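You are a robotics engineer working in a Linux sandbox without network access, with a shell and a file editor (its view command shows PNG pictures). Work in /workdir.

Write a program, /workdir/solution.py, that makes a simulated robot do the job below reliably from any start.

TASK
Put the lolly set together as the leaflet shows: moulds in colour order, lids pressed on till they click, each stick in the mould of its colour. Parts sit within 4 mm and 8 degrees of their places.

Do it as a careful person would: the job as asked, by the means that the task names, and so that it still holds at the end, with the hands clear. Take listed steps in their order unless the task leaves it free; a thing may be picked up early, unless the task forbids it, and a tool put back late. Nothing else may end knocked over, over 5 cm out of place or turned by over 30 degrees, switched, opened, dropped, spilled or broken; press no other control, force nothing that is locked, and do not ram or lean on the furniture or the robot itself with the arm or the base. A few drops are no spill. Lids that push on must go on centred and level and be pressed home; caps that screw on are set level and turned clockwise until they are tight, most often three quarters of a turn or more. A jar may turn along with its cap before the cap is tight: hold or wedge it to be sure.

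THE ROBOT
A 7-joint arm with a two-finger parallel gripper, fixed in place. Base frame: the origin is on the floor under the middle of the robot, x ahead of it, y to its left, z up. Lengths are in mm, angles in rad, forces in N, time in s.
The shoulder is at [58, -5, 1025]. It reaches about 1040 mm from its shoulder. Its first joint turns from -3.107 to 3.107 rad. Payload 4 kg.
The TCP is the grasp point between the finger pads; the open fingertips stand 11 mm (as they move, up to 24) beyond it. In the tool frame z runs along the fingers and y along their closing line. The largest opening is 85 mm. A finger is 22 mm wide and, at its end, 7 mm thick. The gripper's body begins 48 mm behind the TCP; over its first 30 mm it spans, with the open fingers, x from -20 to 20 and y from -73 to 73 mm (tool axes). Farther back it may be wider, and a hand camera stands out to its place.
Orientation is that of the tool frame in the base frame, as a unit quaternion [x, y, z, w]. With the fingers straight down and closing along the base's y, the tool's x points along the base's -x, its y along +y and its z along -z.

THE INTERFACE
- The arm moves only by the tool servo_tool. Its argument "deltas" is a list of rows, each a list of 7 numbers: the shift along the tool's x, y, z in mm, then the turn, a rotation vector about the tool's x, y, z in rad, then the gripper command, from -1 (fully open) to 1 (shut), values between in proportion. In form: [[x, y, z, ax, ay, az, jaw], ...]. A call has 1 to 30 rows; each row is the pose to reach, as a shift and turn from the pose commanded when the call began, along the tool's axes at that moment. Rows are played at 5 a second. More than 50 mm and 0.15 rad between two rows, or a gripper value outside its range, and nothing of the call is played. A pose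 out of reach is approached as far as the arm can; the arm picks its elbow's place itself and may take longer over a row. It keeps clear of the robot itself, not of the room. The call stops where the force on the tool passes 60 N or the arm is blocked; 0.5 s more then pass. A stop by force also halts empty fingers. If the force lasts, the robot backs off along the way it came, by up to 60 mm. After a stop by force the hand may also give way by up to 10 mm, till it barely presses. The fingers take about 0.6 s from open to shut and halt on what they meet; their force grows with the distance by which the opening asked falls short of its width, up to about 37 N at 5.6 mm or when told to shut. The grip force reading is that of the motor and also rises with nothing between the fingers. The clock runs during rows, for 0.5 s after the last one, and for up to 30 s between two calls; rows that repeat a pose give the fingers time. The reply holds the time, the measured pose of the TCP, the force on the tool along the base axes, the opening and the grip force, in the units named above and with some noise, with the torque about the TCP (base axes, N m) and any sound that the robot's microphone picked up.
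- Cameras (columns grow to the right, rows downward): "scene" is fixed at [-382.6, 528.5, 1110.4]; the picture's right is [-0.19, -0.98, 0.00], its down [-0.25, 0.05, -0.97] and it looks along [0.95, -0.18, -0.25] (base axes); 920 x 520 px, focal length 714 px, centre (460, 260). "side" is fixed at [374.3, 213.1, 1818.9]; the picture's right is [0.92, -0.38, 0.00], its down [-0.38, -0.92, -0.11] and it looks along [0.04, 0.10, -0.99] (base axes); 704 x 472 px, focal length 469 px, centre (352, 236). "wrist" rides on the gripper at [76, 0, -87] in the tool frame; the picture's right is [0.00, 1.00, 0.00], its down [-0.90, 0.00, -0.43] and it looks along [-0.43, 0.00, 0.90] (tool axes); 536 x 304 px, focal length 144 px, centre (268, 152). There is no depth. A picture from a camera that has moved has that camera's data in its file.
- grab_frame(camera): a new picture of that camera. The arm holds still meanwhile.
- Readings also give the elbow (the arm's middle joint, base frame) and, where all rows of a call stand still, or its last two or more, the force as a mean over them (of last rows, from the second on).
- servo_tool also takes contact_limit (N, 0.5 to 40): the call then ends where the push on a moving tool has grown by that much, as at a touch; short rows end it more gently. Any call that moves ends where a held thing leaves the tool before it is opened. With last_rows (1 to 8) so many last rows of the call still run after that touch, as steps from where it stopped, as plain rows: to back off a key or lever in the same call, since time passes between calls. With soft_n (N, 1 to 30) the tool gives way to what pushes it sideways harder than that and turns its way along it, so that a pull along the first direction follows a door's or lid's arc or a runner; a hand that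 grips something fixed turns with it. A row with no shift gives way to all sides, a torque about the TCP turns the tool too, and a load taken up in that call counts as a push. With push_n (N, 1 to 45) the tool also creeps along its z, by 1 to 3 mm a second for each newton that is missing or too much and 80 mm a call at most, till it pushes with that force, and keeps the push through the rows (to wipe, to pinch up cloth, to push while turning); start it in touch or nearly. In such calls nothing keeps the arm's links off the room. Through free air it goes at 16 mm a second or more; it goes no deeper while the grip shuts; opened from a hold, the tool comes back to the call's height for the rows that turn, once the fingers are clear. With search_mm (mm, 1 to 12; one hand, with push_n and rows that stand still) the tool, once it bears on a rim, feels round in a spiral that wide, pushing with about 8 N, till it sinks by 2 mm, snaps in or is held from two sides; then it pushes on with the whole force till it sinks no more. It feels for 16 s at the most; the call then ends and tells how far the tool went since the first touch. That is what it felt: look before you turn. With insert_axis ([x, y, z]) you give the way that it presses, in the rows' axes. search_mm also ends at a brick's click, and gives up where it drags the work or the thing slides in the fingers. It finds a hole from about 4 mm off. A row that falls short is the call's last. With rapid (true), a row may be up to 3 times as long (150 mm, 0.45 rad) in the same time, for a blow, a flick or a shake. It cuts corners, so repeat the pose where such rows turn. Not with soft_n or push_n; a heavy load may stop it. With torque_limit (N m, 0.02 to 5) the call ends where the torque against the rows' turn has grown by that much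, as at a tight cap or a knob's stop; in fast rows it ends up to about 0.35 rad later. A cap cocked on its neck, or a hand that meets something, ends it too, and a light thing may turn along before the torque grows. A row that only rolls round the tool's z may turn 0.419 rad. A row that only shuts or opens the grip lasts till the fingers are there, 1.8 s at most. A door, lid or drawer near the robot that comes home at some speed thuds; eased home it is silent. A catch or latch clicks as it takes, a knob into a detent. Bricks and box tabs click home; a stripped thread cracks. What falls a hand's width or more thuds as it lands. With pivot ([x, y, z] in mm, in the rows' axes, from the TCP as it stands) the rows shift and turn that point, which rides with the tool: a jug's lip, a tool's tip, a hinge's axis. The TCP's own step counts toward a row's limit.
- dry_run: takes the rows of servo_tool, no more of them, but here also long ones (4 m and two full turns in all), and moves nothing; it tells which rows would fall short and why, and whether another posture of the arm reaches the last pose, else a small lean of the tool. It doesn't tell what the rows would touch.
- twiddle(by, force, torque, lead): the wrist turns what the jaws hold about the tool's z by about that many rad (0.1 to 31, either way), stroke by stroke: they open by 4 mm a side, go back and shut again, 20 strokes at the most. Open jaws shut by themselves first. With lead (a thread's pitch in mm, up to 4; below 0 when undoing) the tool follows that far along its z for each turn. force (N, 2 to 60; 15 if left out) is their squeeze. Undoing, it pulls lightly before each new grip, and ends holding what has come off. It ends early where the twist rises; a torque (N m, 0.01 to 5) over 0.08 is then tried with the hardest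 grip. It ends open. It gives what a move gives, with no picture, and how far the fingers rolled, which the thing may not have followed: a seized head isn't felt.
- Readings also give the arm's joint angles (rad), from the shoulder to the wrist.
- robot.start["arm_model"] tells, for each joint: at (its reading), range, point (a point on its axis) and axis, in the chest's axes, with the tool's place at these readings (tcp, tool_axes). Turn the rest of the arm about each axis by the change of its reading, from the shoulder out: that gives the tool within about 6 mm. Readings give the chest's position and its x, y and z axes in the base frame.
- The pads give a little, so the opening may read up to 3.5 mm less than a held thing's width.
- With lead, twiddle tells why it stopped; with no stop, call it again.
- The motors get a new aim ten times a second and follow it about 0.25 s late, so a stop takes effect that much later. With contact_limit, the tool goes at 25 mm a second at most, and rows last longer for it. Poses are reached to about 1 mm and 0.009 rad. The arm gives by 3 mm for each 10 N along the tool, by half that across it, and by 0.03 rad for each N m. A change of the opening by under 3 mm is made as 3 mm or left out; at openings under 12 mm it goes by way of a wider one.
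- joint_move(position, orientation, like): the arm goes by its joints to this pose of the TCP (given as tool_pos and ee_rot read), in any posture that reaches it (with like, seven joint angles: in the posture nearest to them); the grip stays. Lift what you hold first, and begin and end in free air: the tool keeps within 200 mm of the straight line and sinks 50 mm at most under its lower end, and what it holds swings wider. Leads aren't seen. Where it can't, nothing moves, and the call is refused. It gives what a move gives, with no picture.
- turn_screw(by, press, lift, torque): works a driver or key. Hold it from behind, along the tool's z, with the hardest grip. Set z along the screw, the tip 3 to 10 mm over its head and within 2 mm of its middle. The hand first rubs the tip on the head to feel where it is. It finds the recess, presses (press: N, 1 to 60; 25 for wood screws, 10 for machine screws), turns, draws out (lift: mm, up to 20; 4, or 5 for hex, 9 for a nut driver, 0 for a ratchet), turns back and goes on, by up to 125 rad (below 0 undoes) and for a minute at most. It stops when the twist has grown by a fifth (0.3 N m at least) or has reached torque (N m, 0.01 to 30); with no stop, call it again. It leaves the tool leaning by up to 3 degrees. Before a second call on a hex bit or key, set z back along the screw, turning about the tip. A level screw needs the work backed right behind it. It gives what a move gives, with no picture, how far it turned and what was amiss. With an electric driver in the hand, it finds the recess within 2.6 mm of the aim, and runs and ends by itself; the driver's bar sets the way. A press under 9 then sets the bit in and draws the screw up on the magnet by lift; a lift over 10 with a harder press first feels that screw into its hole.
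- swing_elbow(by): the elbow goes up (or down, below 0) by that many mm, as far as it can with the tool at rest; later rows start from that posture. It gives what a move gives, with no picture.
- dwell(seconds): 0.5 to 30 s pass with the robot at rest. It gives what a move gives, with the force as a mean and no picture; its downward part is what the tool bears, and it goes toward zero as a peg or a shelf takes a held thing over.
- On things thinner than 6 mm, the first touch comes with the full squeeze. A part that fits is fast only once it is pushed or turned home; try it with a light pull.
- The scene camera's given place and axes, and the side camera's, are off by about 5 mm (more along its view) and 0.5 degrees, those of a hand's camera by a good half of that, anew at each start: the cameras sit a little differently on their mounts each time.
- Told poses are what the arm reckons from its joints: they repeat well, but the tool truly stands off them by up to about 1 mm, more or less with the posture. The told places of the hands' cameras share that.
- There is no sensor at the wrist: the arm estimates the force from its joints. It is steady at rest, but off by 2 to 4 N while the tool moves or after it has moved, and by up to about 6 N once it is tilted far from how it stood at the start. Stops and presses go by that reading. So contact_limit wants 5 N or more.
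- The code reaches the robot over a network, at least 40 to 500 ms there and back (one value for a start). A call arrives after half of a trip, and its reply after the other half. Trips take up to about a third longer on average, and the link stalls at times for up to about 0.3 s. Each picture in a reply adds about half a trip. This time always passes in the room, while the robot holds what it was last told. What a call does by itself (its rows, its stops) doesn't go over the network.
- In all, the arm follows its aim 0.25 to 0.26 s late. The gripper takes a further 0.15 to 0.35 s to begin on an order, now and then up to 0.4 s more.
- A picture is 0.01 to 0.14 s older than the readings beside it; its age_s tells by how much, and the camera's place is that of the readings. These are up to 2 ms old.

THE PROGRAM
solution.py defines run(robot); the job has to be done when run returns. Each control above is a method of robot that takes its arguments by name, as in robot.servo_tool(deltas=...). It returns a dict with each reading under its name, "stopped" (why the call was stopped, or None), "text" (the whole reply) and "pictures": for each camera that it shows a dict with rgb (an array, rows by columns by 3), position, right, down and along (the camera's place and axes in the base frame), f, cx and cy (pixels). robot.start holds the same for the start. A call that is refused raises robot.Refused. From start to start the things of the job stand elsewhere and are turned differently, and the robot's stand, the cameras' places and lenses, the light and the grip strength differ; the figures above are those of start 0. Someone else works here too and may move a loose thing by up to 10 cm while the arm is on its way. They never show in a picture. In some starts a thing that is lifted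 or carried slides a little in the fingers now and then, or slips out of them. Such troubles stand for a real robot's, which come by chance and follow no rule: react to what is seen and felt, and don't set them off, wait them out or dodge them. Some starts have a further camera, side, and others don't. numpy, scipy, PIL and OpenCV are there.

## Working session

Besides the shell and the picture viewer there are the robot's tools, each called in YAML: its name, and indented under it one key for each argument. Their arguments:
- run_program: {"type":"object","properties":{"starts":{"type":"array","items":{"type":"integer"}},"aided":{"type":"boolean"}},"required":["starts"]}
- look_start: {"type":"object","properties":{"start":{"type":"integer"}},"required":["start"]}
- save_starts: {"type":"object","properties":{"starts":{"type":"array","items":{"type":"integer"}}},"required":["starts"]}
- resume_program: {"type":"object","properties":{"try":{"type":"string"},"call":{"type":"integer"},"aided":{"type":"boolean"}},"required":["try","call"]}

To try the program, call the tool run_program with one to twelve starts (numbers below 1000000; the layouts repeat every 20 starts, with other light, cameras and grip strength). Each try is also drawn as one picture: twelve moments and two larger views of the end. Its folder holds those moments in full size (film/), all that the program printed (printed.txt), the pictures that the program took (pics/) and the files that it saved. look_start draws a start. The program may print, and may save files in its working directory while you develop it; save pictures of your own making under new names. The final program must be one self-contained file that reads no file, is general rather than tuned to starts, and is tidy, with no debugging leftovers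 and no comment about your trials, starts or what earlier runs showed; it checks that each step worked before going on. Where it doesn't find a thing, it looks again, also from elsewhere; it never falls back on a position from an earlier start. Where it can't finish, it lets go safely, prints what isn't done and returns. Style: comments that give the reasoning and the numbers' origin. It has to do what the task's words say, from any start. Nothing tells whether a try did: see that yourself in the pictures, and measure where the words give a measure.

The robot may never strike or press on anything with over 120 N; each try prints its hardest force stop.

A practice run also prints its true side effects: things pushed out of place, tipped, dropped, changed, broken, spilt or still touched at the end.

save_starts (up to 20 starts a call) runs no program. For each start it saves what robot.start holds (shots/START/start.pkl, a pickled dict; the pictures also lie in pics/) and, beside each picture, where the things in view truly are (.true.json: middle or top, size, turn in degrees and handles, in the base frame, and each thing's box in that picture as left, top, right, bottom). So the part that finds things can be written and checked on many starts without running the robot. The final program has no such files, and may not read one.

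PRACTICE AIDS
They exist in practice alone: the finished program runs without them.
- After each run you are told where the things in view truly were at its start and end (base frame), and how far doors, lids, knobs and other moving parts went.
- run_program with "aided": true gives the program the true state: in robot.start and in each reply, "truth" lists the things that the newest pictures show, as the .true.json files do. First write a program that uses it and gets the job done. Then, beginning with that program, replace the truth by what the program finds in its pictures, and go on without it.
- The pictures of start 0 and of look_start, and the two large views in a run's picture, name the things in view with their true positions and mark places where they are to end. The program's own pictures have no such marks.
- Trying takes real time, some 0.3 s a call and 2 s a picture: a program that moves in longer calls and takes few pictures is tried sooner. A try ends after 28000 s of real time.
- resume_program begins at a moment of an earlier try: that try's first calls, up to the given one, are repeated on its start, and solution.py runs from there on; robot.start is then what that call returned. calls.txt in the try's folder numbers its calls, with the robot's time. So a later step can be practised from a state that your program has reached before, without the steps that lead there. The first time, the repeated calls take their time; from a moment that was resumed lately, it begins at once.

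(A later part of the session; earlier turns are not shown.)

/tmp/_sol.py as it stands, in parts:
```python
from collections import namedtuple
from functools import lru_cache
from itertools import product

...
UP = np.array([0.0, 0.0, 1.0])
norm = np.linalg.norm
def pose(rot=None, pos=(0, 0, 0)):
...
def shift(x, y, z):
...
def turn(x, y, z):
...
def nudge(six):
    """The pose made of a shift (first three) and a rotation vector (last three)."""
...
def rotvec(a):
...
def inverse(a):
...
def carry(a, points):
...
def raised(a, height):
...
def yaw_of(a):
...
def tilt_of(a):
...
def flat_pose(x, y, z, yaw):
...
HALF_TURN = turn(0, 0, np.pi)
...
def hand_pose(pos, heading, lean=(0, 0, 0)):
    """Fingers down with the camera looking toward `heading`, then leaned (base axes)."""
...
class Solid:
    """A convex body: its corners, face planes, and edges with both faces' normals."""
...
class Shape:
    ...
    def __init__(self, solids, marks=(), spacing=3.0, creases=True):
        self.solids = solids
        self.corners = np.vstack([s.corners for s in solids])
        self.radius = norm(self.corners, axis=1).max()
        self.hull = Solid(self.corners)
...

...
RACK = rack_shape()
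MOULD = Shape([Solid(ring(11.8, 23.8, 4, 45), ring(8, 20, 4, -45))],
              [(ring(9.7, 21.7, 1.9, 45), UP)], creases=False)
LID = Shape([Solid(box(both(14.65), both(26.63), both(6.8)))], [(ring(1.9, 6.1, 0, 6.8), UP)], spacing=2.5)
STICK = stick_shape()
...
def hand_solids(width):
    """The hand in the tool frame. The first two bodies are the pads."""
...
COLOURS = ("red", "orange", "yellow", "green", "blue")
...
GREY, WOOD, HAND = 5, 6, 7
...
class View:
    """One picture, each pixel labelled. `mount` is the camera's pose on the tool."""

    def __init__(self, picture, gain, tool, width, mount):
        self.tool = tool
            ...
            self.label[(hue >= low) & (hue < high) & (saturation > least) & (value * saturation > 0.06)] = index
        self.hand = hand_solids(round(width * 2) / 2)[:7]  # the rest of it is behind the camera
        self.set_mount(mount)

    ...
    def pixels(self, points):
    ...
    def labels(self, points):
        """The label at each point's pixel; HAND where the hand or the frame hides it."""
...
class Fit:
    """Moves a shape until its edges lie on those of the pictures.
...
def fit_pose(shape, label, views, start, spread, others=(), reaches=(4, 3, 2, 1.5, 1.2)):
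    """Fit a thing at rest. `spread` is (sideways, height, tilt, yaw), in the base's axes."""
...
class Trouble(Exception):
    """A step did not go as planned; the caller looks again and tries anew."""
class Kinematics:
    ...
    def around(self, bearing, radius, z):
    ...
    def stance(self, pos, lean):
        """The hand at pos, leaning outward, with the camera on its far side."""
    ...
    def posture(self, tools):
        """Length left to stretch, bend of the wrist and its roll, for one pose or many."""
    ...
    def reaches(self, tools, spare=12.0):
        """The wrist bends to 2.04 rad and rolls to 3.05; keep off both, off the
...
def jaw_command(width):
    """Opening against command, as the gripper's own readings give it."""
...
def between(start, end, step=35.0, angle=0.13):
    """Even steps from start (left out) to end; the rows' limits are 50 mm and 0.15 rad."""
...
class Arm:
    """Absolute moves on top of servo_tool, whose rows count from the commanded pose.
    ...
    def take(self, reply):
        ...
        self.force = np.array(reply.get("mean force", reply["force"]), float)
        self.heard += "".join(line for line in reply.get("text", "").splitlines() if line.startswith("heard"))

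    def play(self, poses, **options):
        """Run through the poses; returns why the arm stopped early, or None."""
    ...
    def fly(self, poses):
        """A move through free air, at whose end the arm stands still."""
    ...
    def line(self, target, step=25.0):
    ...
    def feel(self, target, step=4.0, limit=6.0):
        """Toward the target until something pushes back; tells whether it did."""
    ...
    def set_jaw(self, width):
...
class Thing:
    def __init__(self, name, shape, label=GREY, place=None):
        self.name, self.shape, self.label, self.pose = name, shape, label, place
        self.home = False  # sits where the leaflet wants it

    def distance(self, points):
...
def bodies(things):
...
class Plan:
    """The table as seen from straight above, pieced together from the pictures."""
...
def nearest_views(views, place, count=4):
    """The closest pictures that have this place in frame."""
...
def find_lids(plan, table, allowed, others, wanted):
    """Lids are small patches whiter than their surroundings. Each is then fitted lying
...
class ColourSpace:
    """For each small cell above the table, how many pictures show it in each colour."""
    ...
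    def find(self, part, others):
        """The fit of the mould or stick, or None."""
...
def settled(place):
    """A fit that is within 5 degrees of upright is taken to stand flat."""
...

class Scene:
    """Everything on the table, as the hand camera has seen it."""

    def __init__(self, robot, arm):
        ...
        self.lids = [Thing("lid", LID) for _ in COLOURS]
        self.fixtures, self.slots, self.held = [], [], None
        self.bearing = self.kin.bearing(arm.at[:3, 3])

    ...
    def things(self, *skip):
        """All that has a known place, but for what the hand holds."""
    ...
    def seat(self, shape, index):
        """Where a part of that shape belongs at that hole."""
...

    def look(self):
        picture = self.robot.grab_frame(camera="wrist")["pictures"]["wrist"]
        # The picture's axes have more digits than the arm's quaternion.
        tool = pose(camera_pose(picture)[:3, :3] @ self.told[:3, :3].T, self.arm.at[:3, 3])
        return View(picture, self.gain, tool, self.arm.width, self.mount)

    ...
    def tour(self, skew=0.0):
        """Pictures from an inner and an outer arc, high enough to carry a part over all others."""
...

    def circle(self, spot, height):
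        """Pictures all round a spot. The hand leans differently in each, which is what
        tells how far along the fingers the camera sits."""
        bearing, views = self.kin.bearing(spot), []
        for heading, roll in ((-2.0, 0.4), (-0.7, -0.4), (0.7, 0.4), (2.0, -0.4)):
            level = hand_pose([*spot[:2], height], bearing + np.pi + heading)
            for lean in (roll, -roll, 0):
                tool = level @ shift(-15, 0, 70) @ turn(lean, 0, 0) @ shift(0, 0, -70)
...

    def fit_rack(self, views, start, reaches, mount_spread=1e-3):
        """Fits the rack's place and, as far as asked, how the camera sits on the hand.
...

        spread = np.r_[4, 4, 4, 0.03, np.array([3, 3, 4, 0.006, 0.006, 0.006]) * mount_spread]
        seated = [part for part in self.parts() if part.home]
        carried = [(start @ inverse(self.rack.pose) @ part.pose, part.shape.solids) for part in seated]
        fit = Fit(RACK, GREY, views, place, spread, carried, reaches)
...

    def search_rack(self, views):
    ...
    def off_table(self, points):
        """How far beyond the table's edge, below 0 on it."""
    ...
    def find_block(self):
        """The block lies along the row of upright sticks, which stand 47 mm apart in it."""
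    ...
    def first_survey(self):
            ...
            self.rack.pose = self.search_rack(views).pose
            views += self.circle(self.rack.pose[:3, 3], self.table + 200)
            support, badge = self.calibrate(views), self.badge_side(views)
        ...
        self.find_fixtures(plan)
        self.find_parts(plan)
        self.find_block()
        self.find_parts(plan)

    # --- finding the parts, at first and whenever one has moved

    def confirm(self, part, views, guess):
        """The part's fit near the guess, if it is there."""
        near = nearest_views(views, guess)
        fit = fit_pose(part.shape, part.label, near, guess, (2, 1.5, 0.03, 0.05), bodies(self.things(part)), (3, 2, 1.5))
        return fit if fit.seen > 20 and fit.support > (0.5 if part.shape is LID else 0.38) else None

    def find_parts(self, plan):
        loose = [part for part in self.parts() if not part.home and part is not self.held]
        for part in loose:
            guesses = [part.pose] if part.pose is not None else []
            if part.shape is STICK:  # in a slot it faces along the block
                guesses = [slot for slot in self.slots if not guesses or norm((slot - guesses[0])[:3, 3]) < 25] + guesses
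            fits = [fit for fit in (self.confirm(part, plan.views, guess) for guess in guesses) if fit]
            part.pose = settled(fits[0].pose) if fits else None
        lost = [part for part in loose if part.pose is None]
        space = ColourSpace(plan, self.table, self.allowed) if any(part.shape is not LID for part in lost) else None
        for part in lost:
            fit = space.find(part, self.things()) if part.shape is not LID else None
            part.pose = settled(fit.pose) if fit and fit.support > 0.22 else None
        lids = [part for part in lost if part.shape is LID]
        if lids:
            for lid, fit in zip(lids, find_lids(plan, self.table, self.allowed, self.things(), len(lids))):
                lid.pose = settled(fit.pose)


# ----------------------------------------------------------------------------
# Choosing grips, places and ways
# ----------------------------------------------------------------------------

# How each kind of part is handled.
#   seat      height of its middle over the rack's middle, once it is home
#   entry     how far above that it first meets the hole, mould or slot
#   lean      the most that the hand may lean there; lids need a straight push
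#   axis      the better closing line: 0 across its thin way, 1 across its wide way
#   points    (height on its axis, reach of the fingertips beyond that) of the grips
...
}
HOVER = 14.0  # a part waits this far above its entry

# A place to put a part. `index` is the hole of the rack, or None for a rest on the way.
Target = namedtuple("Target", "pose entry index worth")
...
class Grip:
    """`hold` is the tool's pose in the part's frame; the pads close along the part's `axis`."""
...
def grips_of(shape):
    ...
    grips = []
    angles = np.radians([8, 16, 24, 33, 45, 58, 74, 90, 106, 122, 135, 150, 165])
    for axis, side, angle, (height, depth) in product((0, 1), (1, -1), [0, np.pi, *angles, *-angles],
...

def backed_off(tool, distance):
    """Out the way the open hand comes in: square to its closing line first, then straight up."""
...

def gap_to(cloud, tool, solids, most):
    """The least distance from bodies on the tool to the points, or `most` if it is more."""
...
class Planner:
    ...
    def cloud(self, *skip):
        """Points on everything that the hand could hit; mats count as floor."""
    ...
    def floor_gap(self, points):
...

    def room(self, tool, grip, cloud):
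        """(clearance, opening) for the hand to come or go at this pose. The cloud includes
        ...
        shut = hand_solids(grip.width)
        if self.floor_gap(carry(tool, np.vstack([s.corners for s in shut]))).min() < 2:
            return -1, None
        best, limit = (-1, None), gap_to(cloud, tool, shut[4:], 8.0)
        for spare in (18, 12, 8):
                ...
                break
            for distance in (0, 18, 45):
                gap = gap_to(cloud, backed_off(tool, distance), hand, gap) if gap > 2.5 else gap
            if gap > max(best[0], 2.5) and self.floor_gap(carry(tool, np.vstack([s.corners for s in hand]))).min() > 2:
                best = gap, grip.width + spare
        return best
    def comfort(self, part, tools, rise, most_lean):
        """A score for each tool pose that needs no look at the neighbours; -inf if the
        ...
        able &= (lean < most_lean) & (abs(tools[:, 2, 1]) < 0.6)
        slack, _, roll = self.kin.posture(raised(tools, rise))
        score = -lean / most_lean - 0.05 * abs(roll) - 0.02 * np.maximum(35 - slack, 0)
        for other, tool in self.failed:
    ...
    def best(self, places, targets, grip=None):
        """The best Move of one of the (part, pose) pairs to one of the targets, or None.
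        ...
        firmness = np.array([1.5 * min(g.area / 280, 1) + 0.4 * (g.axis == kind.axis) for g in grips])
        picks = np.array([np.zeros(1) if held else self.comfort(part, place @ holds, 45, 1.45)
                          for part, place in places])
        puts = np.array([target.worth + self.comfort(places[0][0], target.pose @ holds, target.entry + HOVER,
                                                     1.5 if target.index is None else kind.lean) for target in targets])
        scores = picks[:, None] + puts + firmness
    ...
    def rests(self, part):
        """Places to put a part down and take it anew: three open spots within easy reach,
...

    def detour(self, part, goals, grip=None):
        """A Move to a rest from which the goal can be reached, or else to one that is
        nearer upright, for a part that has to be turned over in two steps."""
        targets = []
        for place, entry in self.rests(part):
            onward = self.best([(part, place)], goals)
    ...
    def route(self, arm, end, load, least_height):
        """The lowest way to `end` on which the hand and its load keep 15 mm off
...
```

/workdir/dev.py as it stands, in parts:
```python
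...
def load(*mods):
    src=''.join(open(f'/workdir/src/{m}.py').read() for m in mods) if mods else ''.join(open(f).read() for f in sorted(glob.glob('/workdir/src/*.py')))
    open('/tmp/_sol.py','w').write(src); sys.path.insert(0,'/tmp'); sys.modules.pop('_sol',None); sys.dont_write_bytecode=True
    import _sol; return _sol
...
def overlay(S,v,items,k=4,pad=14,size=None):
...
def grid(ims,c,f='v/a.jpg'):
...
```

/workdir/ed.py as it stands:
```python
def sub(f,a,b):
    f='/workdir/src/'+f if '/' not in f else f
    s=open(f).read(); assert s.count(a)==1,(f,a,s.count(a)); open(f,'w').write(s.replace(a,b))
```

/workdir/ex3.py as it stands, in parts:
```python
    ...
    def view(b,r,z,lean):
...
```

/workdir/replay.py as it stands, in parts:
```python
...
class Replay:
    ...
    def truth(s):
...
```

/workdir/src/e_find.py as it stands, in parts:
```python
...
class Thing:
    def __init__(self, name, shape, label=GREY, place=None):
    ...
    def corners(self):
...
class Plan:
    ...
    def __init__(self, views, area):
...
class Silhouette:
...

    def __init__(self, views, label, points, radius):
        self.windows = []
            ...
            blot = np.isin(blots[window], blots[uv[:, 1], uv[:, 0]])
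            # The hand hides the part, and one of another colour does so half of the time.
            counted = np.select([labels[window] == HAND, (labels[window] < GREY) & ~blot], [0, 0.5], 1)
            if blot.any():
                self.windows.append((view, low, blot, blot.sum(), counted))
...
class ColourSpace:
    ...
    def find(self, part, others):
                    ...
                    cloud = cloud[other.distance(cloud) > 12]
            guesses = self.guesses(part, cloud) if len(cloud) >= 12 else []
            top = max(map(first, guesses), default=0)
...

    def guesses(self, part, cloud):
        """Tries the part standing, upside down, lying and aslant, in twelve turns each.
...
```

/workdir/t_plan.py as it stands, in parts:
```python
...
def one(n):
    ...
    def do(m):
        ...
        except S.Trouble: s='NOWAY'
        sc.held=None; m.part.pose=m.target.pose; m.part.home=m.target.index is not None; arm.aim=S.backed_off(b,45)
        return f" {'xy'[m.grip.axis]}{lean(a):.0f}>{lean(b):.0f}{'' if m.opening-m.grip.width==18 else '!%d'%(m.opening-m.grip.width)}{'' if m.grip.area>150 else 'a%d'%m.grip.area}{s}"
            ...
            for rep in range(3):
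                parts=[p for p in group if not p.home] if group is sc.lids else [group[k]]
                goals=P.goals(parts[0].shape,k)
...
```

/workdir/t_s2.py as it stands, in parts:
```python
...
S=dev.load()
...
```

```bash
cd /workdir; cat > t_s4.py <<'EOF'
import sys
from t_s2 import *
og=S.ColourSpace.guesses
def g(self,part,cloud):
    r=og(self,part,cloud)
    if part.name=='yellow mould': print(len(cloud),cloud.mean(0),[(round(s,2),p[:3,3].round(),round(np.degrees(S.tilt_of(p)))) for s,p in r])
    return r
S.ColourSpace.guesses=g
R,sc,plan=survey(sys.argv[1]); m=sc.moulds[2]
print(m.pose, [t for t in R.truth() if t['name']=='yellow lolly mould'])
vs=S.nearest_views(plan.views,m.pose,8)
dev.grid([dev.overlay(S,v,[(S.MOULD,2,m.pose)],size=(360,300)) for v in vs],4)
EOF
python3 t_s4.py runs/012_start17/log.pkl
```

```text
1279 [279.43 247.21 766.72] [(np.float64(0.63), array([287., 243., 776.]), 130), (np.float64(0.62), array([289., 239., 779.]), 130), (np.float64(0.63), array([279., 249., 771.]), 50), (np.float64(0.6), array([287., 241., 777.]), 130), (np.float64(0.6), array([285., 245., 780.]), 50), (np.float64(0.6), array([287., 241., 780.]), 130)]
196 [610.51 160.71 821.35] []
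32 [324.83 223.18 854.11] [(np.float64(0.61), array([305., 231., 793.]), 0), (np.float64(0.62), array([307., 233., 797.]), 0), (np.float64(0.56), array([305., 231., 793.]), 0), (np.float64(0.58), array([309., 231., 826.]), 147), (np.float64(0.56), array([307., 225., 826.]), 33), (np.float64(0.56), array([309., 235., 826.]), 147)]
1279 [279.43 247.21 766.72] [(np.float64(0.63), array([287., 243., 776.]), 130), (np.float64(0.62), array([289., 239., 779.]), 130), (np.float64(0.63), array([279., 249., 771.]), 50), (np.float64(0.6), array([287., 241., 777.]), 130), (np.float64(0.6), array([285., 245., 780.]), 50), (np.float64(0.6), array([287., 241., 780.]), 130)]
32 [324.83 223.18 854.11] [(np.float64(0.61), array([305., 231., 793.]), 0), (np.float64(0.62), array([307., 233., 797.]), 0), (np.float64(0.56), array([305., 231., 793.]), 0), (np.float64(0.58), array([309., 231., 826.]), 147), (np.float64(0.56), array([307., 225., 826.]), 33), (np.float64(0.56), array([309., 235., 826.]), 147)]
[[  0.41  -0.72  -0.55 278.78]
 [ -0.22  -0.67   0.71 240.83]
 [ -0.88  -0.17  -0.44 758.62]
 [  0.     0.     0.     1.  ]] [{'name': 'yellow lolly mould', 'centre': [277.0, 239.0, 751.0], 'size': [24.0, 48.0, 90.0], 'yaw': 115.0, 'tilt': 88, 'foot_top_z': [737.0, 764.0]}]
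```

View /workdir/v/a.jpg

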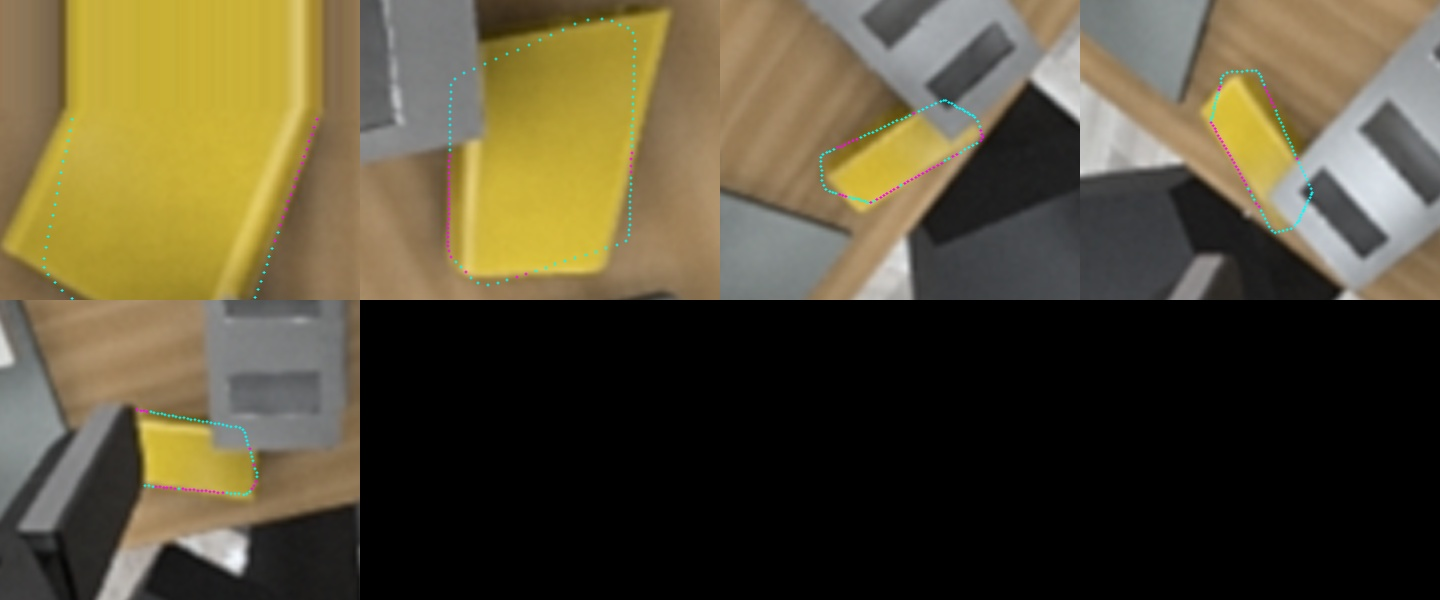

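```bash
cd /workdir; python3 - <<'EOF'
from ed import sub
sub('e_find.py','''    def __init__(self, views, label, points, radius):''','''    def __init__(self, views, label, points, radius, others):''')
sub('e_find.py','''            # The hand hides the part, and one of another colour does so half of the time.
            counted = np.select([labels[window] == HAND, (labels[window] < GREY) & ~blot], [0, 0.5], 1)
''','''            # The hand hides the part; the rack or a part of another colour does so half of the time.
            screen = (labels[window] < GREY).astype(np.uint8)
            for other in others:
                if other.shape is RACK:
                    outline = view.pixels(other.corners()) - low
                    cv2.fillConvexPoly(screen, cv2.convexHull(outline.astype(np.int32)), 1)
            counted = np.select([labels[window] == HAND, (screen > 0) & ~blot], [0, 0.4], 1)
''')
s=open('src/e_find.py').read()
i=s.index('    def guesses(self, part, cloud):')
s=s[:i]+'''    def guesses(self, part, cloud, others):
        """Tries the part standing, upside down, lying and aslant, in many turns each.
        Each round moves the guesses in finer steps and drops the worse half."""
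        shape, middle = part.shape, cloud.mean(0)
        blots = Silhouette(nearest_views(self.views, shift(*middle), 5), part.label, cloud, 70, others)
        longest = np.linalg.svd(cloud - middle, full_matrices=False)[2][0]
        slant = turn(0, 0, np.arctan2(longest[1], longest[0])) @ turn(0, np.arccos(longest[2]), 0)

        def scored(place):
            # Things don't sink into the table, and seldom rest on more than a mat.
            gap = carry(place, shape.corners)[:, 2].min() - self.table
            return blots.overlap(shape, place) - 0.06 * (gap > 16) - 0.03 * max(-gap - 4, 0), place

        pool = []
        for angle in np.arange(12) * np.pi / 12:
            spin, over = turn(0, 0, angle), turn(0, np.pi, 0)
            lying = [spin @ spin @ turn(*axis * np.pi / 2) for axis in np.eye(3)[:2]]
            for way in [spin, over @ spin, slant @ spin, slant @ over @ spin] + lying:
                place = shift(*middle) @ way @ shift(*-shape.solids[0].middle)
                rest = raised(place, self.table + 4 - carry(place, shape.corners)[:, 2].min())
                pool.append(max(scored(place), scored(rest), key=first))
        for step, keep in ((8, 40), (4, 18), (2, 8)):
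            pool = sorted(pool, key=first, reverse=True)[:keep]
            if pool[0][0] < 0.5 - step / 25:  # the wrong size altogether
                return []
            for move in np.vstack([np.eye(4), -np.eye(4)] * 2) * [step, step, step, step / 40]:
                swing = shift(*middle) @ flat_pose(*move) @ shift(*-middle)
                pool = [max(guess, scored(swing @ guess[1]), key=first) for guess in pool]
        return pool
'''
open('src/e_find.py','w').write(s)
sub('e_find.py','self.guesses(part, cloud) if','self.guesses(part, cloud, others) if')
sub('/workdir/t_s4.py','''def g(self,part,cloud):
    r=og(self,part,cloud)''','''def g(self,part,cloud,o):
    r=og(self,part,cloud,o)''')
EOF
export OMP_NUM_THREADS=1 OPENBLAS_NUM_THREADS=1; python3 t_survey.py runs/012_start{6,17}/log.pkl runs/010_start{7,10,16}/log.pkl runs/011_start{19,0,3}/log.pkl
```

```text
012_start6/ cpu 22s rack off [0.1 1.9 0.1] yaw 0.4 mould 1.8 y2 t1 stick 1.2 y1 t1 lid 1.2 y0 t4 fix 5
012_start17 cpu 24s rack off [ 0.3 -0.5 -0.4] yaw 0.1 mould 1.1 y1 t1 stick 1.6 y2 t1 lid 1.1 y0 t2 fix 5
010_start7/ cpu 24s rack off [-0.5  0.   0. ] yaw 0.2 mould 0.8 y1 t1 stick 1.2 y4 t1 lid 1.4 y1 t0 fix 5
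010_start10 cpu 25s rack off [0.3 0.4 0.5] yaw -0.2 mould 1.7 y1 t0 stick 1.8 y2 t1 lid 1.7 y1 t0 fix 5
010_start16 cpu 25s rack off [0.  0.9 0.4] yaw 0.6 mould 1.7 y0 t1 stick 1.1 y0 t1 lid 1.3 y1 t0 fix 5
011_start19 cpu 26s rack off [-1.8  0.2 -0.3] yaw 0.2 mould 1.5 y1 t1 stick 1.1 y1 t1 lid 1.9 y1 t1 fix 5
011_start0/ cpu 25s rack off [-0.5  1.1 -0.2] yaw 0.2 mould 1.8 y3 t0 stick 1.9 y4 t1 lid 1.7 y0 t0 fix 5
011_start3/ cpu 24s rack off [ 0.4 -0.4  0.1] yaw 0.5 mould 1.1 y1 t0 stick 1.2 y1 t1 lid 0.8 y1 t0 fix 5
```

```bash
cd /workdir; python3 - <<'EOF'
from ed import sub
sub('a_geom.py','''from collections import namedtuple
''','''from collections import namedtuple
from copy import copy
''')
sub('e_find.py','''        self.home = False  # sits where the leaflet wants it
''','''        self.hole = None  # the hole of the rack, once the part is home there
''')
sub('c_vision.py','''    """One picture, each pixel labelled. `mount` is the camera's pose on the tool."""

    def __init__(self, picture, gain, tool, width, mount):''','''    """One picture, each pixel labelled. `mount` is the camera's pose on the tool,
    and `load` are the bodies of what the hand holds."""

    def __init__(self, picture, gain, tool, width, mount, load):''')
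sub('c_vision.py','''        self.hand = hand_solids(round(width * 2) / 2)[:7]  # the rest of it is behind the camera
''','''        self.fingers = hand_solids(round(width * 2) / 2)[:7]  # the rest is behind the camera
        self.hand = self.fingers + load
''')
sub('d_arm.py','''        self.heard += "".join(line for line in reply.get("text", "").splitlines() if line.startswith("heard"))
''','''        self.listen(reply)

    def listen(self, reply):
        self.heard += "".join(line for line in reply.get("text", "").splitlines() if line.startswith("heard"))
''')
sub('f_scene.py','''        self.fixtures, self.slots, self.held = [], [], None
''','''        self.fixtures, self.slots = [], []
        self.held, self.in_hand = None, None  # the part in the hand, and its pose in the tool frame
''')
sub('f_scene.py','''    def look(self):
        picture = self.robot.grab_frame(camera="wrist")["pictures"]["wrist"]
''','''    def seated(self, shape, index):
        """The part of that shape which is home at that hole, or None."""
        return next((part for part in self.parts() if part.shape is shape and part.hole == index), None)

    def load(self):
        return [Solid(carry(self.in_hand, s.corners)) for s in self.held.shape.solids] if self.held else []

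    def move_rack(self, place):
        for part in self.parts():
            if part.hole is not None:
                part.pose = place @ inverse(self.rack.pose) @ part.pose
        self.rack.pose = place

    def look(self):
        reply = self.robot.grab_frame(camera="wrist")
        self.arm.listen(reply)
        picture = reply["pictures"]["wrist"]
''')
sub('f_scene.py','self.arm.width, self.mount)','self.arm.width, self.mount, self.load())')
sub('f_scene.py','''        seated = [part for part in self.parts() if part.home]
''','''        seated = [part for part in self.parts() if part.hole is not None]
''')
sub('f_scene.py','''    def circle(self, spot, height):
        """Pictures all round a spot. The hand leans differently in each, which is what
        tells how far along the fingers the camera sits."""
        bearing, views = self.kin.bearing(spot), []
        for heading, roll in ((-2.0, 0.4), (-0.7, -0.4), (0.7, 0.4), (2.0, -0.4)):
            level = hand_pose([*spot[:2], height], bearing + np.pi + heading)
''','''    def circle(self, thing):
        """Pictures all round a thing. The hand leans differently in each, which is what
        tells how far along the fingers the camera sits."""
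        bearing, views = self.kin.bearing(thing.pose[:3, 3]), []
        radius = np.clip(norm(thing.pose[:2, 3] - self.kin.shoulder[:2]), 380, 650)
        spot = self.kin.around(bearing, radius, self.table + (280 if self.held else 200))
        for heading, roll in ((-2.0, 0.4), (-0.7, -0.4), (0.7, 0.4), (2.0, -0.4)):
            level = hand_pose(spot, bearing + np.pi + heading)
''')
sub('f_scene.py','views += self.circle(self.rack.pose[:3, 3], self.table + 200)','views += self.circle(self.rack)')
s=open('src/f_scene.py').read()
i=s.index('        self.find_parts(plan)\n        self.find_block()')
s=s[:i]+'''        self.find_parts(plan)
        self.find_block()
        self.find_parts(plan)
        self.look_closer([part for part in self.parts() if part.pose is not None and tilt_of(part.pose) > 0.6], views)

    # --- finding the parts, at first and whenever one has moved

    def fit_near(self, thing, views, guess, spread=(2, 1.5, 0.03, 0.05), reaches=(3, 2, 1.5)):
        return fit_pose(thing.shape, thing.label, nearest_views(views, guess) or views[-1:], guess, spread,
                        bodies(self.things(thing)), reaches)

    def confirm(self, part, views, guess):
        """The part's fit near the guess, if it is there."""
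        fit = self.fit_near(part, views, guess)
        LOG('confirm', part.name, len(views), fit)
        return fit if fit.seen > 20 and fit.support > (0.5 if part.shape is LID else 0.38) else None

    def gone(self, thing, views):
        """True only if the pictures show its place well, and without it."""
        fit = self.fit_near(thing, views, thing.pose, reaches=(2, 1.5))
        LOG('gone', thing.name, len(views), fit)
        return fit.seen > 30 and fit.support < 0.15

    def check(self, view, trusted=()):
        """Someone else works here too: all that the picture shows nearby must still be in place."""
        for thing in self.things(*self.fixtures, *trusted):
            if thing.hole is None and norm(thing.pose[:3, 3] - view.eye[:3, 3]) < 320 and self.gone(thing, [view]):
                raise Trouble(f"the {thing.name} has been moved")

    def find_parts(self, plan):
        """Returns the parts that had to be searched for and were found."""
        loose = [part for part in self.parts() if part.hole is None and part is not self.held]
        for part in loose:
            guesses = [part.pose] if part.pose is not None else []
            if part.shape is STICK:  # in a slot it faces along the block
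                guesses = [slot for slot in self.slots if not guesses or norm((slot - guesses[0])[:3, 3]) < 25] + guesses
            fits = [fit for fit in (self.confirm(part, plan.views, guess) for guess in guesses) if fit]
            part.pose = settled(fits[0].pose) if fits else None
        lost = [part for part in loose if part.pose is None]
        space = ColourSpace(plan, self.table, self.allowed) if any(part.shape is not LID for part in lost) else None
        for part in lost:
            fit = space.find(part, self.things()) if part.shape is not LID else None
            part.pose = settled(fit.pose) if fit and fit.support > 0.22 else None
        lids = [part for part in lost if part.shape is LID]
        if lids:
            for lid, fit in zip(lids, find_lids(plan, self.table, self.allowed, self.things(), len(lids))):
                lid.pose = settled(fit.pose)
        return [part for part in lost if part.pose is not None]

    def look_closer(self, parts, views):
        """From afar, a part that lies or leans is easily taken the wrong way round."""
        for part in parts[:3]:
            views = views + self.circle(part)
            part.pose = None
        if parts:
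            self.find_parts(Plan(views, self.area))

    def survey(self, skew):
        """Looks round again, after something has moved or dropped."""
        views = self.tour(skew)
        fit = self.fit_rack(nearest_views(views, self.rack.pose, 5), self.rack.pose, (3, 2, 1.5))
        LOG('survey rack', '', len(views), fit)
        if fit.support < 0.45:
            fit = max(fit, self.search_rack(views), key=lambda f: f.support)
        self.move_rack(facing(fit.pose, self.rack.pose))
        for part in self.parts():
            if part.hole is not None and self.gone(part, views):
                part.hole = None
        self.look_closer(self.find_parts(Plan(views, self.area)), views)

    def fit_in_hand(self, view):
        """Updates how the held part sits between the pads; tells whether it has slid.
        The pads fix three of its freedoms, and it can slide and swing in the other three."""
        bare = copy(view)
        bare.hand = view.fingers

        def attempt(start, spread, reaches):
            def place(x, _=None):
                return shift(0, 0, 10) @ nudge(x) @ shift(0, 0, -10) @ start

            fit = Fit(self.held.shape, self.held.label, [bare], lambda x, v: v.tool @ place(x), spread, (), reaches)
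            fit.pose = place(fit.x)
            return fit

        steady = attempt(self.in_hand, (0.5, 0.3, 0.6, 0.008, 0.02, 0.012), (2.5, 1.5, 1.2))
        free = (5, 0.3, 5, 0.008, 0.2, 0.012)
        slid = attempt(self.in_hand, free, (5, 4, 3, 2, 1.5, 1.2))
        if max(steady.support, slid.support) < 0.5:
            for x, z, swing in product((-6, 0, 6), (0, 7, 14), (-0.5, -0.25, 0, 0.25, 0.5)):
                start = shift(x, 0, z + 10) @ turn(0, swing, 0) @ shift(0, 0, -10) @ self.in_hand
                slid = max(slid, attempt(start, free, (5, 3, 2, 1.2)), key=lambda f: f.support * min(f.seen, 40))
        LOG('steady', self.held.name, 1, steady); LOG('slid', self.held.name, 1, slid)
        fit = slid if slid.support > steady.support + 0.08 else steady
        change = inverse(self.in_hand) @ fit.pose
        if fit.support > 0.3:
            self.in_hand = fit.pose
        return fit.support > 0.3 and (norm(change[:3, 3]) > 3 or norm(rotvec(change)) > 0.06)
'''
s=s.replace('''class Scene:''','''def facing(place, like):
    """Things that look alike both ways round are taken the way that is nearer to `like`."""
    return place if place[:3, 0] @ like[:3, 0] > 0 else place @ HALF_TURN


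class Scene:''')
open('src/f_scene.py','w').write(s)

sub('g_plan.py','''        if self.floor_gap(carry(tool, np.vstack([s.corners for s in shut]))).min() < 2:
            return -1, None
''','''        if not self.off_floor(tool, shut):
            return -1, None
''')
sub('g_plan.py','''            if gap > max(best[0], 2.5) and self.floor_gap(carry(tool, np.vstack([s.corners for s in hand]))).min() > 2:
''','''            if gap > max(best[0], 2.5) and self.off_floor(tool, hand):
''')
sub('g_plan.py','''    def room(self, tool, grip, cloud):''','''    def off_floor(self, tool, hand):
        """The fingertips may come within 2 mm of it; the hand's body is known less well."""
        return all(self.floor_gap(carry(tool, corners_of(solids))).min() > least
                   for solids, least in ((hand[:4], 2), (hand[4:], 12)))

    def room(self, tool, grip, cloud):''')
sub('g_plan.py','''def gap_to(''','''def corners_of(solids):
    return np.vstack([solid.corners for solid in solids])


def gap_to(''')
sub('g_plan.py','''        corners = np.vstack([s.corners for s in solids])
''','''        corners = corners_of(solids)
''')
sub('g_plan.py','''        slack, _, roll = self.kin.posture(raised(tools, rise))
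''','''        # There may be a wall at the table's end: the wrist stays over the table or near the robot.
        wrist = tools[:, :3, 3] - self.kin.hand * tools[:, :3, 2]
        able &= ((self.scene.off_table(wrist) < np.maximum(self.scene.off_table(tools[:, :3, 3]) + 30, -20))
                 | (norm(wrist[:, :2] - self.kin.shoulder[:2], axis=1) < 430))
        slack, _, roll = self.kin.posture(raised(tools, rise))
''')
sub('g_plan.py','''self.comfort(places[0][0], target.pose @ holds, target.entry + HOVER,
                                                     1.5 if target.index is None else kind.lean) for target in targets])''','''self.comfort(places[0][0], target.pose @ holds, max(target.entry + HOVER, CLEAR),
                                                     1.5 if target.index is None else kind.lean) for target in targets])''')
sub('g_plan.py','place @ holds, 45, 1.45)','place @ holds, CLEAR, 1.45)')
sub('g_plan.py','for distance in (0, 18, 45):','for distance in (0, 18, CLEAR):')
sub('g_plan.py','''HOVER = 14.0  # a part waits this far above its entry
''','''HOVER = 14.0  # a part waits this far above its entry
CLEAR = 45.0  # this far up the hand is clear of a part, and a part of the 30 mm deep block
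''')
sub('g_plan.py','np.radians([8, 16, 24,','np.radians([4, 9, 16, 24,')
sub('g_plan.py','''        targets = []
        for place, entry in self.rests(part):''','''        if not grip and not self.can_take(part, part.pose):
            return None
        targets = []
        for place, entry in self.rests(part):''')
sub('g_plan.py','''    def detour(self''','''    def can_take(self, part, place):
        return self.best([(part, place)], [Target(place, 0, None, 0)])

    def detour(self''')
EOF
cat > src/h_job.py <<'EOF'


# ----------------------------------------------------------------------------
# The job
# ----------------------------------------------------------------------------

# Where to try next when a part meets the rim of its place (mm; across and along the rack's holes).
DITHER = ((0, 0), (0, 0), (0.7, 0), (-0.7, 0), (0, 0.8), (0, -0.8), (1.3, 0), (-1.3, 0), (0, 0))


class Job:
    def __init__(self, robot):
        self.robot, self.arm = robot, Arm(robot)
        self.scene = Scene(robot, self.arm)
        self.planner = Planner(self.scene)
        self.grip = None
        self.surveys = 0
        self.fresh = False  # nothing has been touched since the last look round

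    def travel(self, tool):
        """A load is carried low, so that it has not far to fall. The empty hand stays
        above the height of a mould, in case one has been put in its way."""
        least = 0 if self.scene.held else self.scene.table + 140
        self.arm.fly(self.planner.route(self.arm, tool, self.scene.load(), least))

    def back_off(self):
        bend, end = (backed_off(self.arm.aim, distance) for distance in (20, CLEAR))
        self.arm.fly(between(self.arm.aim, bend, 12) + between(bend, end, 20))

    # --- taking a part

    def pick(self, move):
        arm, scene, part, grip = self.arm, self.scene, move.part, move.grip
        arm.jaw = jaw_command(move.opening)
        self.travel(backed_off(part.pose @ grip.hold, CLEAR))
        view = scene.look()
        if not self.fresh:
            scene.check(view, [part])
        self.fresh = False
        fit = scene.confirm(part, [view], part.pose)
        if fit:
            part.pose = settled(fit.pose)
        tool = part.pose @ grip.hold
        try:
            if not fit and scene.gone(part, [view]):
                raise Trouble(f"the {part.name} is not where it was")
            arm.line(backed_off(tool, 28), 12)
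            arm.feel(backed_off(tool, 20), 5, 7)
            if arm.feel(tool, 5, 7):
                arm.line(raised(arm.at, 1.5))
                if norm((arm.at - tool)[:3, 3]) > 5:
                    raise Trouble(f"the fingers met something above the {part.name}")
            # Asking for 9 mm less gives the full squeeze, and tells an empty hand by its width.
            arm.set_jaw(grip.width - 9)
            if abs(arm.width - grip.width) > 4:
                arm.set_jaw(move.opening)
                raise Trouble(f"the fingers missed the {part.name}")
        except Trouble:
            self.planner.failed.append((part, tool))
            part.pose = None
            raise
        # Closing has centred the part and squared it to the pads.
        off = (inverse(arm.at) @ tool)[:3, 3] * [1, 0, 1]
        scene.held, scene.in_hand, self.grip = part, shift(*off) @ inverse(grip.hold), grip
        self.back_off()

    # --- putting it in its place

    def open_holes(self, part):
        """The holes at which the part could go home now."""
        below = {MOULD: None, LID: MOULD, STICK: LID}[part.shape]
        return [index for index in (range(5) if part.shape is LID else [part.label])
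                if not self.scene.seated(part.shape, index) and (not below or self.scene.seated(below, index))]

    def destination(self, wish):
        """Where the held part can go, the way it really sits in the hand: to the wished
        target if possible, else to another hole, else to a rest."""
        planner, part = self.planner, self.scene.held
        grip = Grip(part.shape, self.grip.axis, inverse(self.scene.in_hand))
        grip.width = self.grip.width
        goals = [goal for index in self.open_holes(part) for goal in planner.goals(part.shape, index)]
        wished = [wish] if wish and wish.index is None else [g for g in goals if wish and g.index == wish.index]
        for targets in (wished, goals if wish else []):
            move = targets and planner.best([(part, None)], targets, grip)
            if move:
                return move
        move = planner.detour(part, goals, grip)
        if not move:
            raise Trouble(f"there is no place for the {part.name}")
        return move

    def view_from_above(self, hover, target):
        """A picture with the camera straight over the mould, or as near to that as the arm
        can go: there an error in the height does not shift it."""
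        scene = self.scene
        hover = raised(hover, 8)
        offset = np.r_[(target.pose - hover @ scene.mount)[:2, 3], 0]
        for angle in (0, 0.6, -0.6, 1.2, -1.2):
            tool = shift(*carry(turn(0, 0, angle), offset)) @ hover
            solids = hand_solids(self.grip.width) + scene.load()
            if scene.kin.reaches(tool) and gap_to(self.planner.cloud(), tool, solids, 15.0) >= 14:
                self.travel(tool)
                return [scene.look()]
        return []

    def locate(self, target, views):
        """The target as these pictures show it: the rack's hole, the mould's rim or the lid's slot."""
        scene, shape = self.scene, self.scene.held.shape
        if target.index is None:
            return target.pose
        fit = scene.fit_rack(views, scene.rack.pose, (3, 2, 1.5))
        LOG('rack', '', len(views), fit)
        if fit.seen > 30 and fit.support < 0.3:
            raise Trouble("the rack has been moved")
        if shape is MOULD or norm(fit.x[:2]) > 2.5:
            scene.move_rack(shift(0, 0, -fit.x[2]) @ fit.pose)
        place = scene.seat(shape, target.index)
        if shape is not MOULD:
            base = scene.seated(MOULD if shape is LID else LID, target.index)
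            fit = scene.fit_near(base, views, base.pose, (1.5, 0.4, 0.015, 0.03), (3, 2, 1.5, 1.2))
            LOG('base', base.name, len(views), fit)
            if fit.seen > 20 and fit.support < 0.25:
                raise Trouble(f"the {base.name} is not where it was")
            base.pose = fit.pose
            top = carry(fit.pose, base.shape.hull.high * UP)
            place = flat_pose(*top[:2], place[2, 3], yaw_of(fit.pose))
        return facing(place, target.pose)

    def insert(self, wish):
        """Lowers the held part into its place. If it lands on the rim: up, look, try again."""
        arm, scene, part = self.arm, self.scene, self.scene.held
        for dither in DITHER:
            for _ in range(3):
                move = self.destination(wish)
                wish = target = move.target
                hover = raised(target.pose @ move.grip.hold, target.entry + HOVER)
                views = self.view_from_above(hover, target) if part.shape is LID and target.index is not None else []
                self.travel(hover)
                views.append(scene.look())
                if not scene.fit_in_hand(views[-1]):
                    break
            place = self.locate(target, views)
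            if target.index is None and not self.fresh:
                scene.check(views[-1])
            self.fresh = False
            tool = place @ shift(*np.array(dither) * (1 if part.shape is LID else 2), 0) @ inverse(scene.in_hand)
            arm.line(raised(tool, target.entry + 6), 8)
            arm.feel(raised(tool, -1.5), 2.5 if part.shape is LID else 5, 6)
            left = (arm.at - tool)[2, 3]
            LOG('insert', part.name, dither, round(left, 1), arm.force, np.degrees(np.arccos(-tool[2, 2])).round())
            if left < 3.5:
                return move, place
            arm.line(raised(tool, target.entry + HOVER), 15)
        self.planner.failed.append((part, tool))
        raise Trouble(f"the {part.name} does not go in")

    def press(self, limits):
        """Presses down ever harder till the lid clicks, and takes the load off again."""
        arm, start = self.arm, self.arm.aim
        for limit in limits:
            if "snap" in arm.heard or (start - arm.at)[2, 3] > 9:
                break
            # The arm gives by about 0.8 mm for each newton.
            arm.feel(raised(start, -10 - limit), 2.5 if limit < 40 else 5, limit)
            LOG('press', limit, arm.force, (start - arm.at)[2, 3].round(1), arm.heard)
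            arm.line(raised(start, (arm.at - start)[2, 3] + 0.5))
        return "snap" in arm.heard

    def press_with_fingertips(self, lid):
        """For a lid that is stiffer than the pads can hold."""
        arm = self.arm
        arm.set_jaw(0)
        tips = carry(pose(arm.aim[:3, :3]), corners_of(hand_solids(0)[:2]))
        lowest = tips[tips[:, 2] < tips[:, 2].min() + 1].mean(0)
        tool = pose(arm.aim[:3, :3], carry(lid.pose, LID.hull.high * UP) - lowest)
        arm.line(raised(tool, 8), 12)
        arm.feel(raised(tool, -4), 2.5, 6)
        clicked = self.press((25, 40, 40))
        self.back_off()
        return clicked

    def put(self, wish):
        arm, scene, part = self.arm, self.scene, self.scene.held
        arm.heard = ""
        move, place = self.insert(wish)
        index = move.target.index
        to_click = part.shape is LID and index is not None
        if to_click:
            self.press((14, 24))
        elif arm.force[2] > 3:
            arm.line(raised(arm.at, 0.3))
        arm.set_jaw(move.release)
        scene.held, part.pose = None, place
        self.back_off()
        fit = scene.confirm(part, [scene.look()], place)
        if not fit or norm((fit.pose - place)[:3, 3]) > 4 or norm(rotvec(inverse(place) @ fit.pose)) > 0.12:
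            raise Trouble(f"the {part.name} does not sit as it should")
        part.pose = settled(fit.pose)
        if to_click and "snap" not in arm.heard and not self.press_with_fingertips(part):
            print(f"The lid of the {COLOURS[index]} mould was pressed hard, but no click was heard.")
        if index is not None:
            part.hole, part.pose[2, 3] = index, place[2, 3] - 1.3 * to_click

    # --- the order of work

    def next_move(self):
        """Moulds from red to blue, then lids, then sticks. A part that can't be had yet is
        passed over, and a later step is begun only after several looks for it."""
        scene, planner = self.scene, self.planner
        for parts in (scene.moulds, scene.lids, scene.sticks):
            waiting = [part for part in parts if part.hole is None and self.open_holes(part)]
            for index in range(5):
                ready = [part for part in waiting if part.pose is not None and index in self.open_holes(part)]
                if ready:
                    goals = planner.goals(ready[0].shape, index)
                    moves = (planner.detour(part, goals) for part in ready)
                    move = planner.best([(part, part.pose) for part in ready], goals) or next(filter(None, moves), None)
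                    if move:
                        return move
        return None

    def recover(self):
        """Gets clear of whatever was touched, and looks round anew."""
        arm, scene = self.arm, self.scene
        arm.take(self.robot.dwell(seconds=1.0))
        if scene.held and abs(arm.width - self.grip.width) > 5:
            print(f"The {scene.held.name} has slipped out of the fingers.")
            scene.held.pose, scene.held = None, None
        arm.play(between(arm.aim, raised(arm.aim, 30), 15))
        self.travel(scene.kin.stance(scene.kin.around(scene.bearing, 450, scene.table + 280), 0.3))
        if scene.held:
            scene.fit_in_hand(scene.look())
        else:
            arm.set_jaw(85)
        self.surveys += 1
        scene.survey((0, 0.17, -0.17)[self.surveys % 3])
        self.fresh = True

    def work(self):
        scene, wish, idle = self.scene, None, 0
        scene.first_survey()
        self.fresh = True
        trouble = False
        for _ in range(45):
            try:
                if trouble:
                    self.recover()
                    trouble = False
                if not scene.held:
                    move = self.next_move()
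                    if not move:
                        if all(part.hole is not None for part in scene.parts()) or idle > 2:
                            break
                        idle += 1
                        raise Trouble("no part can be taken")
                    wish = move.target
                    self.pick(move)
                self.put(wish)
            except Trouble as what:
                print(f"Looking again: {what}.")
                LOG('trouble', what)
                trouble = True
        self.travel(scene.kin.stance(scene.kin.around(scene.bearing, 450, scene.table + 280), 0.3))
        print('done', [part.name for part in scene.parts() if part.hole is None])


def run(robot):
    Job(robot).work()
EOF
cat > dev_tail.py <<'EOF'


import pickle as _pk, time as _tm
_L=[]; _N=[0]
def LOG(*a):
    def f(x):
        if isinstance(x,Fit): return 'sup %.2f seen %.0f x %s'%(x.support,x.seen,np.array2string(x.x,precision=2,suppress_small=True,max_line_width=200))
        if isinstance(x,np.ndarray): return np.array2string(x,precision=1,suppress_small=True)
        return str(x)
    _L.append('%d '%_N[0]+' '.join(map(f,a)))
class _Rec:
    def __init__(s, r): s.r=r; s.start=r.start; s.Refused=r.Refused; s.log=[('start',{},r.start)]
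    def __getattr__(s, n):
        f=getattr(s.r,n)
        def g(**k):
            rep=f(**k); s.log.append((n,k,rep)); _N[0]+=1
            extra=[l for l in rep['text'].splitlines() if l.startswith('heard')]
            if rep['stopped'] and 'force' not in rep['stopped'] or extra: LOG('  reply',rep['stopped'],extra)
            return rep
        return g
_run=run
def run(robot):
    rec=_Rec(robot)
    try: _run(rec)
    finally:
        open('log.txt','w').write('\n'.join(_L)+'\n'); _pk.dump(rec.log,open('log.pkl','wb'))
EOF
python3 - <<'EOF'
from ed import sub
sub('/workdir/dev.py',"    open('/tmp/_sol.py','w').write(src);","    open('/tmp/_sol.py','w').write(src+'\\ndef LOG(*a): pass\\n');")
sub('/workdir/t_plan.py','m.part.home=m.target.index is not None','m.part.hole=m.target.index')
sub('/workdir/t_plan.py','if not p.home]','if p.hole is None]')
EOF
cat src/*.py dev_tail.py > solution.py; python3 -m pyflakes solution.py 2>/dev/null; export OMP_NUM_THREADS=1 OPENBLAS_NUM_THREADS=1; python3 t_plan.py 6 7 10 16 17 19
```

```text
6: | y0>0 y0>0 [ y8>74 t0] y4>4 y0>0 y0>0 | y0>0 y0>0 y0>0 y0>0 y31>4 | x0>0 x16>16 x0>0 x16>16 x9>9 7s
7: | y4>4 y0>0 [ y13>74 t0] y0>0 y0>0 y0>0 | y0>0 y0>0 y0>0 y0>0 y0>0 | x0>0 x0>0 x0>0 x0>0 x0>0 7s
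10: | y0>0 y0>0 [ y30>58 t0] y0>0 y0>0 y0>0 | y0>0 y0>0 y0>0 y4>4 FAIL | x0>0 x4>4 x0>0 x0>0 x0>0 5s
16: | y0>0 y0>0 [ y13>74 t0] y0>0 y0>0 y0>0 | y20>0 y0>0 y6>16 y10>16 y9>9 | x0>0 x16>16 x0>0 x9>9 x4>4 5s
17: | y0>0 y0>0 FAIL y0>0 y0>0 | y0>0 y0>0 y16>4 y6>16 y17>24 | x0>0 x0>0 x0>0 x0>0 x0>0 4s
19: | y0>0 y0>0 FAIL y0>0 y0>0 | y0>0 y17>0 y9>9!12 y0>0 FAIL | x0>0 x16>16 x0>0 x9>9 y9>9 4s
```

run_program:
  starts: [2,3]
  aided: true

```text
start 2: the program ran to its end; ended at 519 s after 282 calls; force stops 0; side effects: none; picture: runs/013_start2/film.png
truly, at the start (base frame, mm): lolly rack middle [452.0, 347.0, 773.0], turned -171.0 degrees; red lolly mould middle [213.0, 658.0, 793.0], turned -87.0 degrees; red lolly stick middle [645.0, 193.0, 800.0], turned -47.0 degrees; orange lolly mould middle [94.0, 559.0, 793.0], turned -122.0 degrees; orange lolly stick middle [740.0, 90.0, 800.0], turned -47.0 degrees; yellow lolly mould middle [354.0, 515.0, 793.0], turned 164.0 degrees; yellow lolly stick middle [613.0, 228.0, 800.0], turned -47.0 degrees; green lolly mould middle [296.0, 585.0, 793.0], turned 88.0 degrees; green lolly stick middle [710.0, 123.0, 800.0], turned -47.0 degrees; blue lolly mould middle [180.0, 463.0, 793.0], turned 66.0 degrees; blue lolly stick middle [677.0, 159.0, 800.0], turned -47.0 degrees; drip lid middle [536.0, 175.0, 755.0], turned -41.0 degrees; drip lid middle [614.0, 147.0, 755.0], turned -68.0 degrees; drip lid middle [635.0, 71.0, 755.0], turned -21.0 degrees; drip lid middle [544.0, 18.0, 755.0], turned -73.0 degrees; drip lid middle [620.0, -38.0, 755.0], turned -153.0 degrees
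truly, at the end (base frame, mm): lolly rack middle [452.0, 347.0, 773.0], turned -171.0 degrees; red lolly mould middle [555.0, 362.0, 796.0], turned -171.0 degrees; red lolly stick middle [554.0, 363.0, 839.0], turned 8.0 degrees; orange lolly mould middle [503.0, 354.0, 796.0], turned -171.0 degrees; orange lolly stick middle [503.0, 355.0, 839.0], turned 9.0 degrees; yellow lolly mould middle [452.0, 346.0, 796.0], turned -172.0 degrees; yellow lolly stick middle [453.0, 345.0, 839.0], turned 8.0 degrees; green lolly mould middle [401.0, 340.0, 796.0], turned 8.0 degrees; green lolly stick middle [400.0, 340.0, 839.0], turned 9.0 degrees; blue lolly mould middle [348.0, 332.0, 796.0], turned 8.0 degrees; blue lolly stick middle [348.0, 332.0, 839.0], turned 9.0 degrees; drip lid middle [401.0, 340.0, 839.0], turned 9.0 degrees; drip lid middle [348.0, 332.0, 839.0], turned 9.0 degrees; drip lid middle [555.0, 362.0, 839.0], turned 8.0 degrees; drip lid middle [452.0, 346.0, 839.0], turned 8.0 degrees; drip lid middle [503.0, 354.0, 839.0], turned -171.0 degrees
done []

start 3: the program ran to its end; ended at 502 s after 306 calls; force stops 0; side effects: none; picture: runs/013_start3/film.png
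truly, at the start (base frame, mm): lolly rack middle [435.0, 313.0, 773.0], turned 45.0 degrees; red lolly mould middle [150.0, 658.0, 785.0], turned 135.0 degrees; red lolly stick middle [647.0, 202.0, 800.0], turned -51.0 degrees; orange lolly mould middle [94.0, 534.0, 793.0], turned 118.0 degrees; orange lolly stick middle [735.0, 92.0, 800.0], turned -51.0 degrees; yellow lolly mould middle [227.0, 377.0, 793.0], turned -125.0 degrees; yellow lolly stick middle [618.0, 239.0, 800.0], turned -51.0 degrees; green lolly mould middle [267.0, 626.0, 793.0], turned -99.0 degrees; green lolly stick middle [707.0, 128.0, 800.0], turned -51.0 degrees; blue lolly mould middle [139.0, 467.0, 793.0], turned 170.0 degrees; blue lolly stick middle [677.0, 165.0, 800.0], turned -51.0 degrees; drip lid middle [484.0, 133.0, 755.0], turned 36.0 degrees; drip lid middle [636.0, 151.0, 755.0], turned -140.0 degrees; drip lid middle [579.0, 126.0, 755.0], turned -125.0 degrees; drip lid middle [562.0, 9.0, 755.0], turned 56.0 degrees; drip lid middle [703.0, 46.0, 755.0], turned 50.0 degrees
truly, at the end (base frame, mm): lolly rack middle [435.0, 313.0, 773.0], turned 45.0 degrees; red lolly mould middle [361.0, 238.0, 796.0], turned 45.0 degrees; red lolly stick middle [362.0, 239.0, 839.0], turned -134.0 degrees; orange lolly mould middle [398.0, 275.0, 796.0], turned 45.0 degrees; orange lolly stick middle [399.0, 275.0, 839.0], turned -135.0 degrees; yellow lolly mould middle [435.0, 312.0, 796.0], turned -135.0 degrees; yellow lolly stick middle [435.0, 312.0, 839.0], turned -134.0 degrees; green lolly mould middle [471.0, 349.0, 796.0], turned -135.0 degrees; green lolly stick middle [472.0, 350.0, 839.0], turned -135.0 degrees; blue lolly mould middle [508.0, 386.0, 796.0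], turned -135.0 degrees; blue lolly stick middle [509.0, 386.0, 839.0], turned -135.0 degrees; drip lid middle [361.0, 238.0, 839.0], turned 45.0 degrees; drip lid middle [508.0, 386.0, 839.0], turned 45.0 degrees; drip lid middle [472.0, 349.0, 839.0], turned 45.0 degrees; drip lid middle [399.0, 275.0, 839.0], turned 45.0 degrees; drip lid middle [435.0, 312.0, 839.0], turned -134.0 degrees
done []
```

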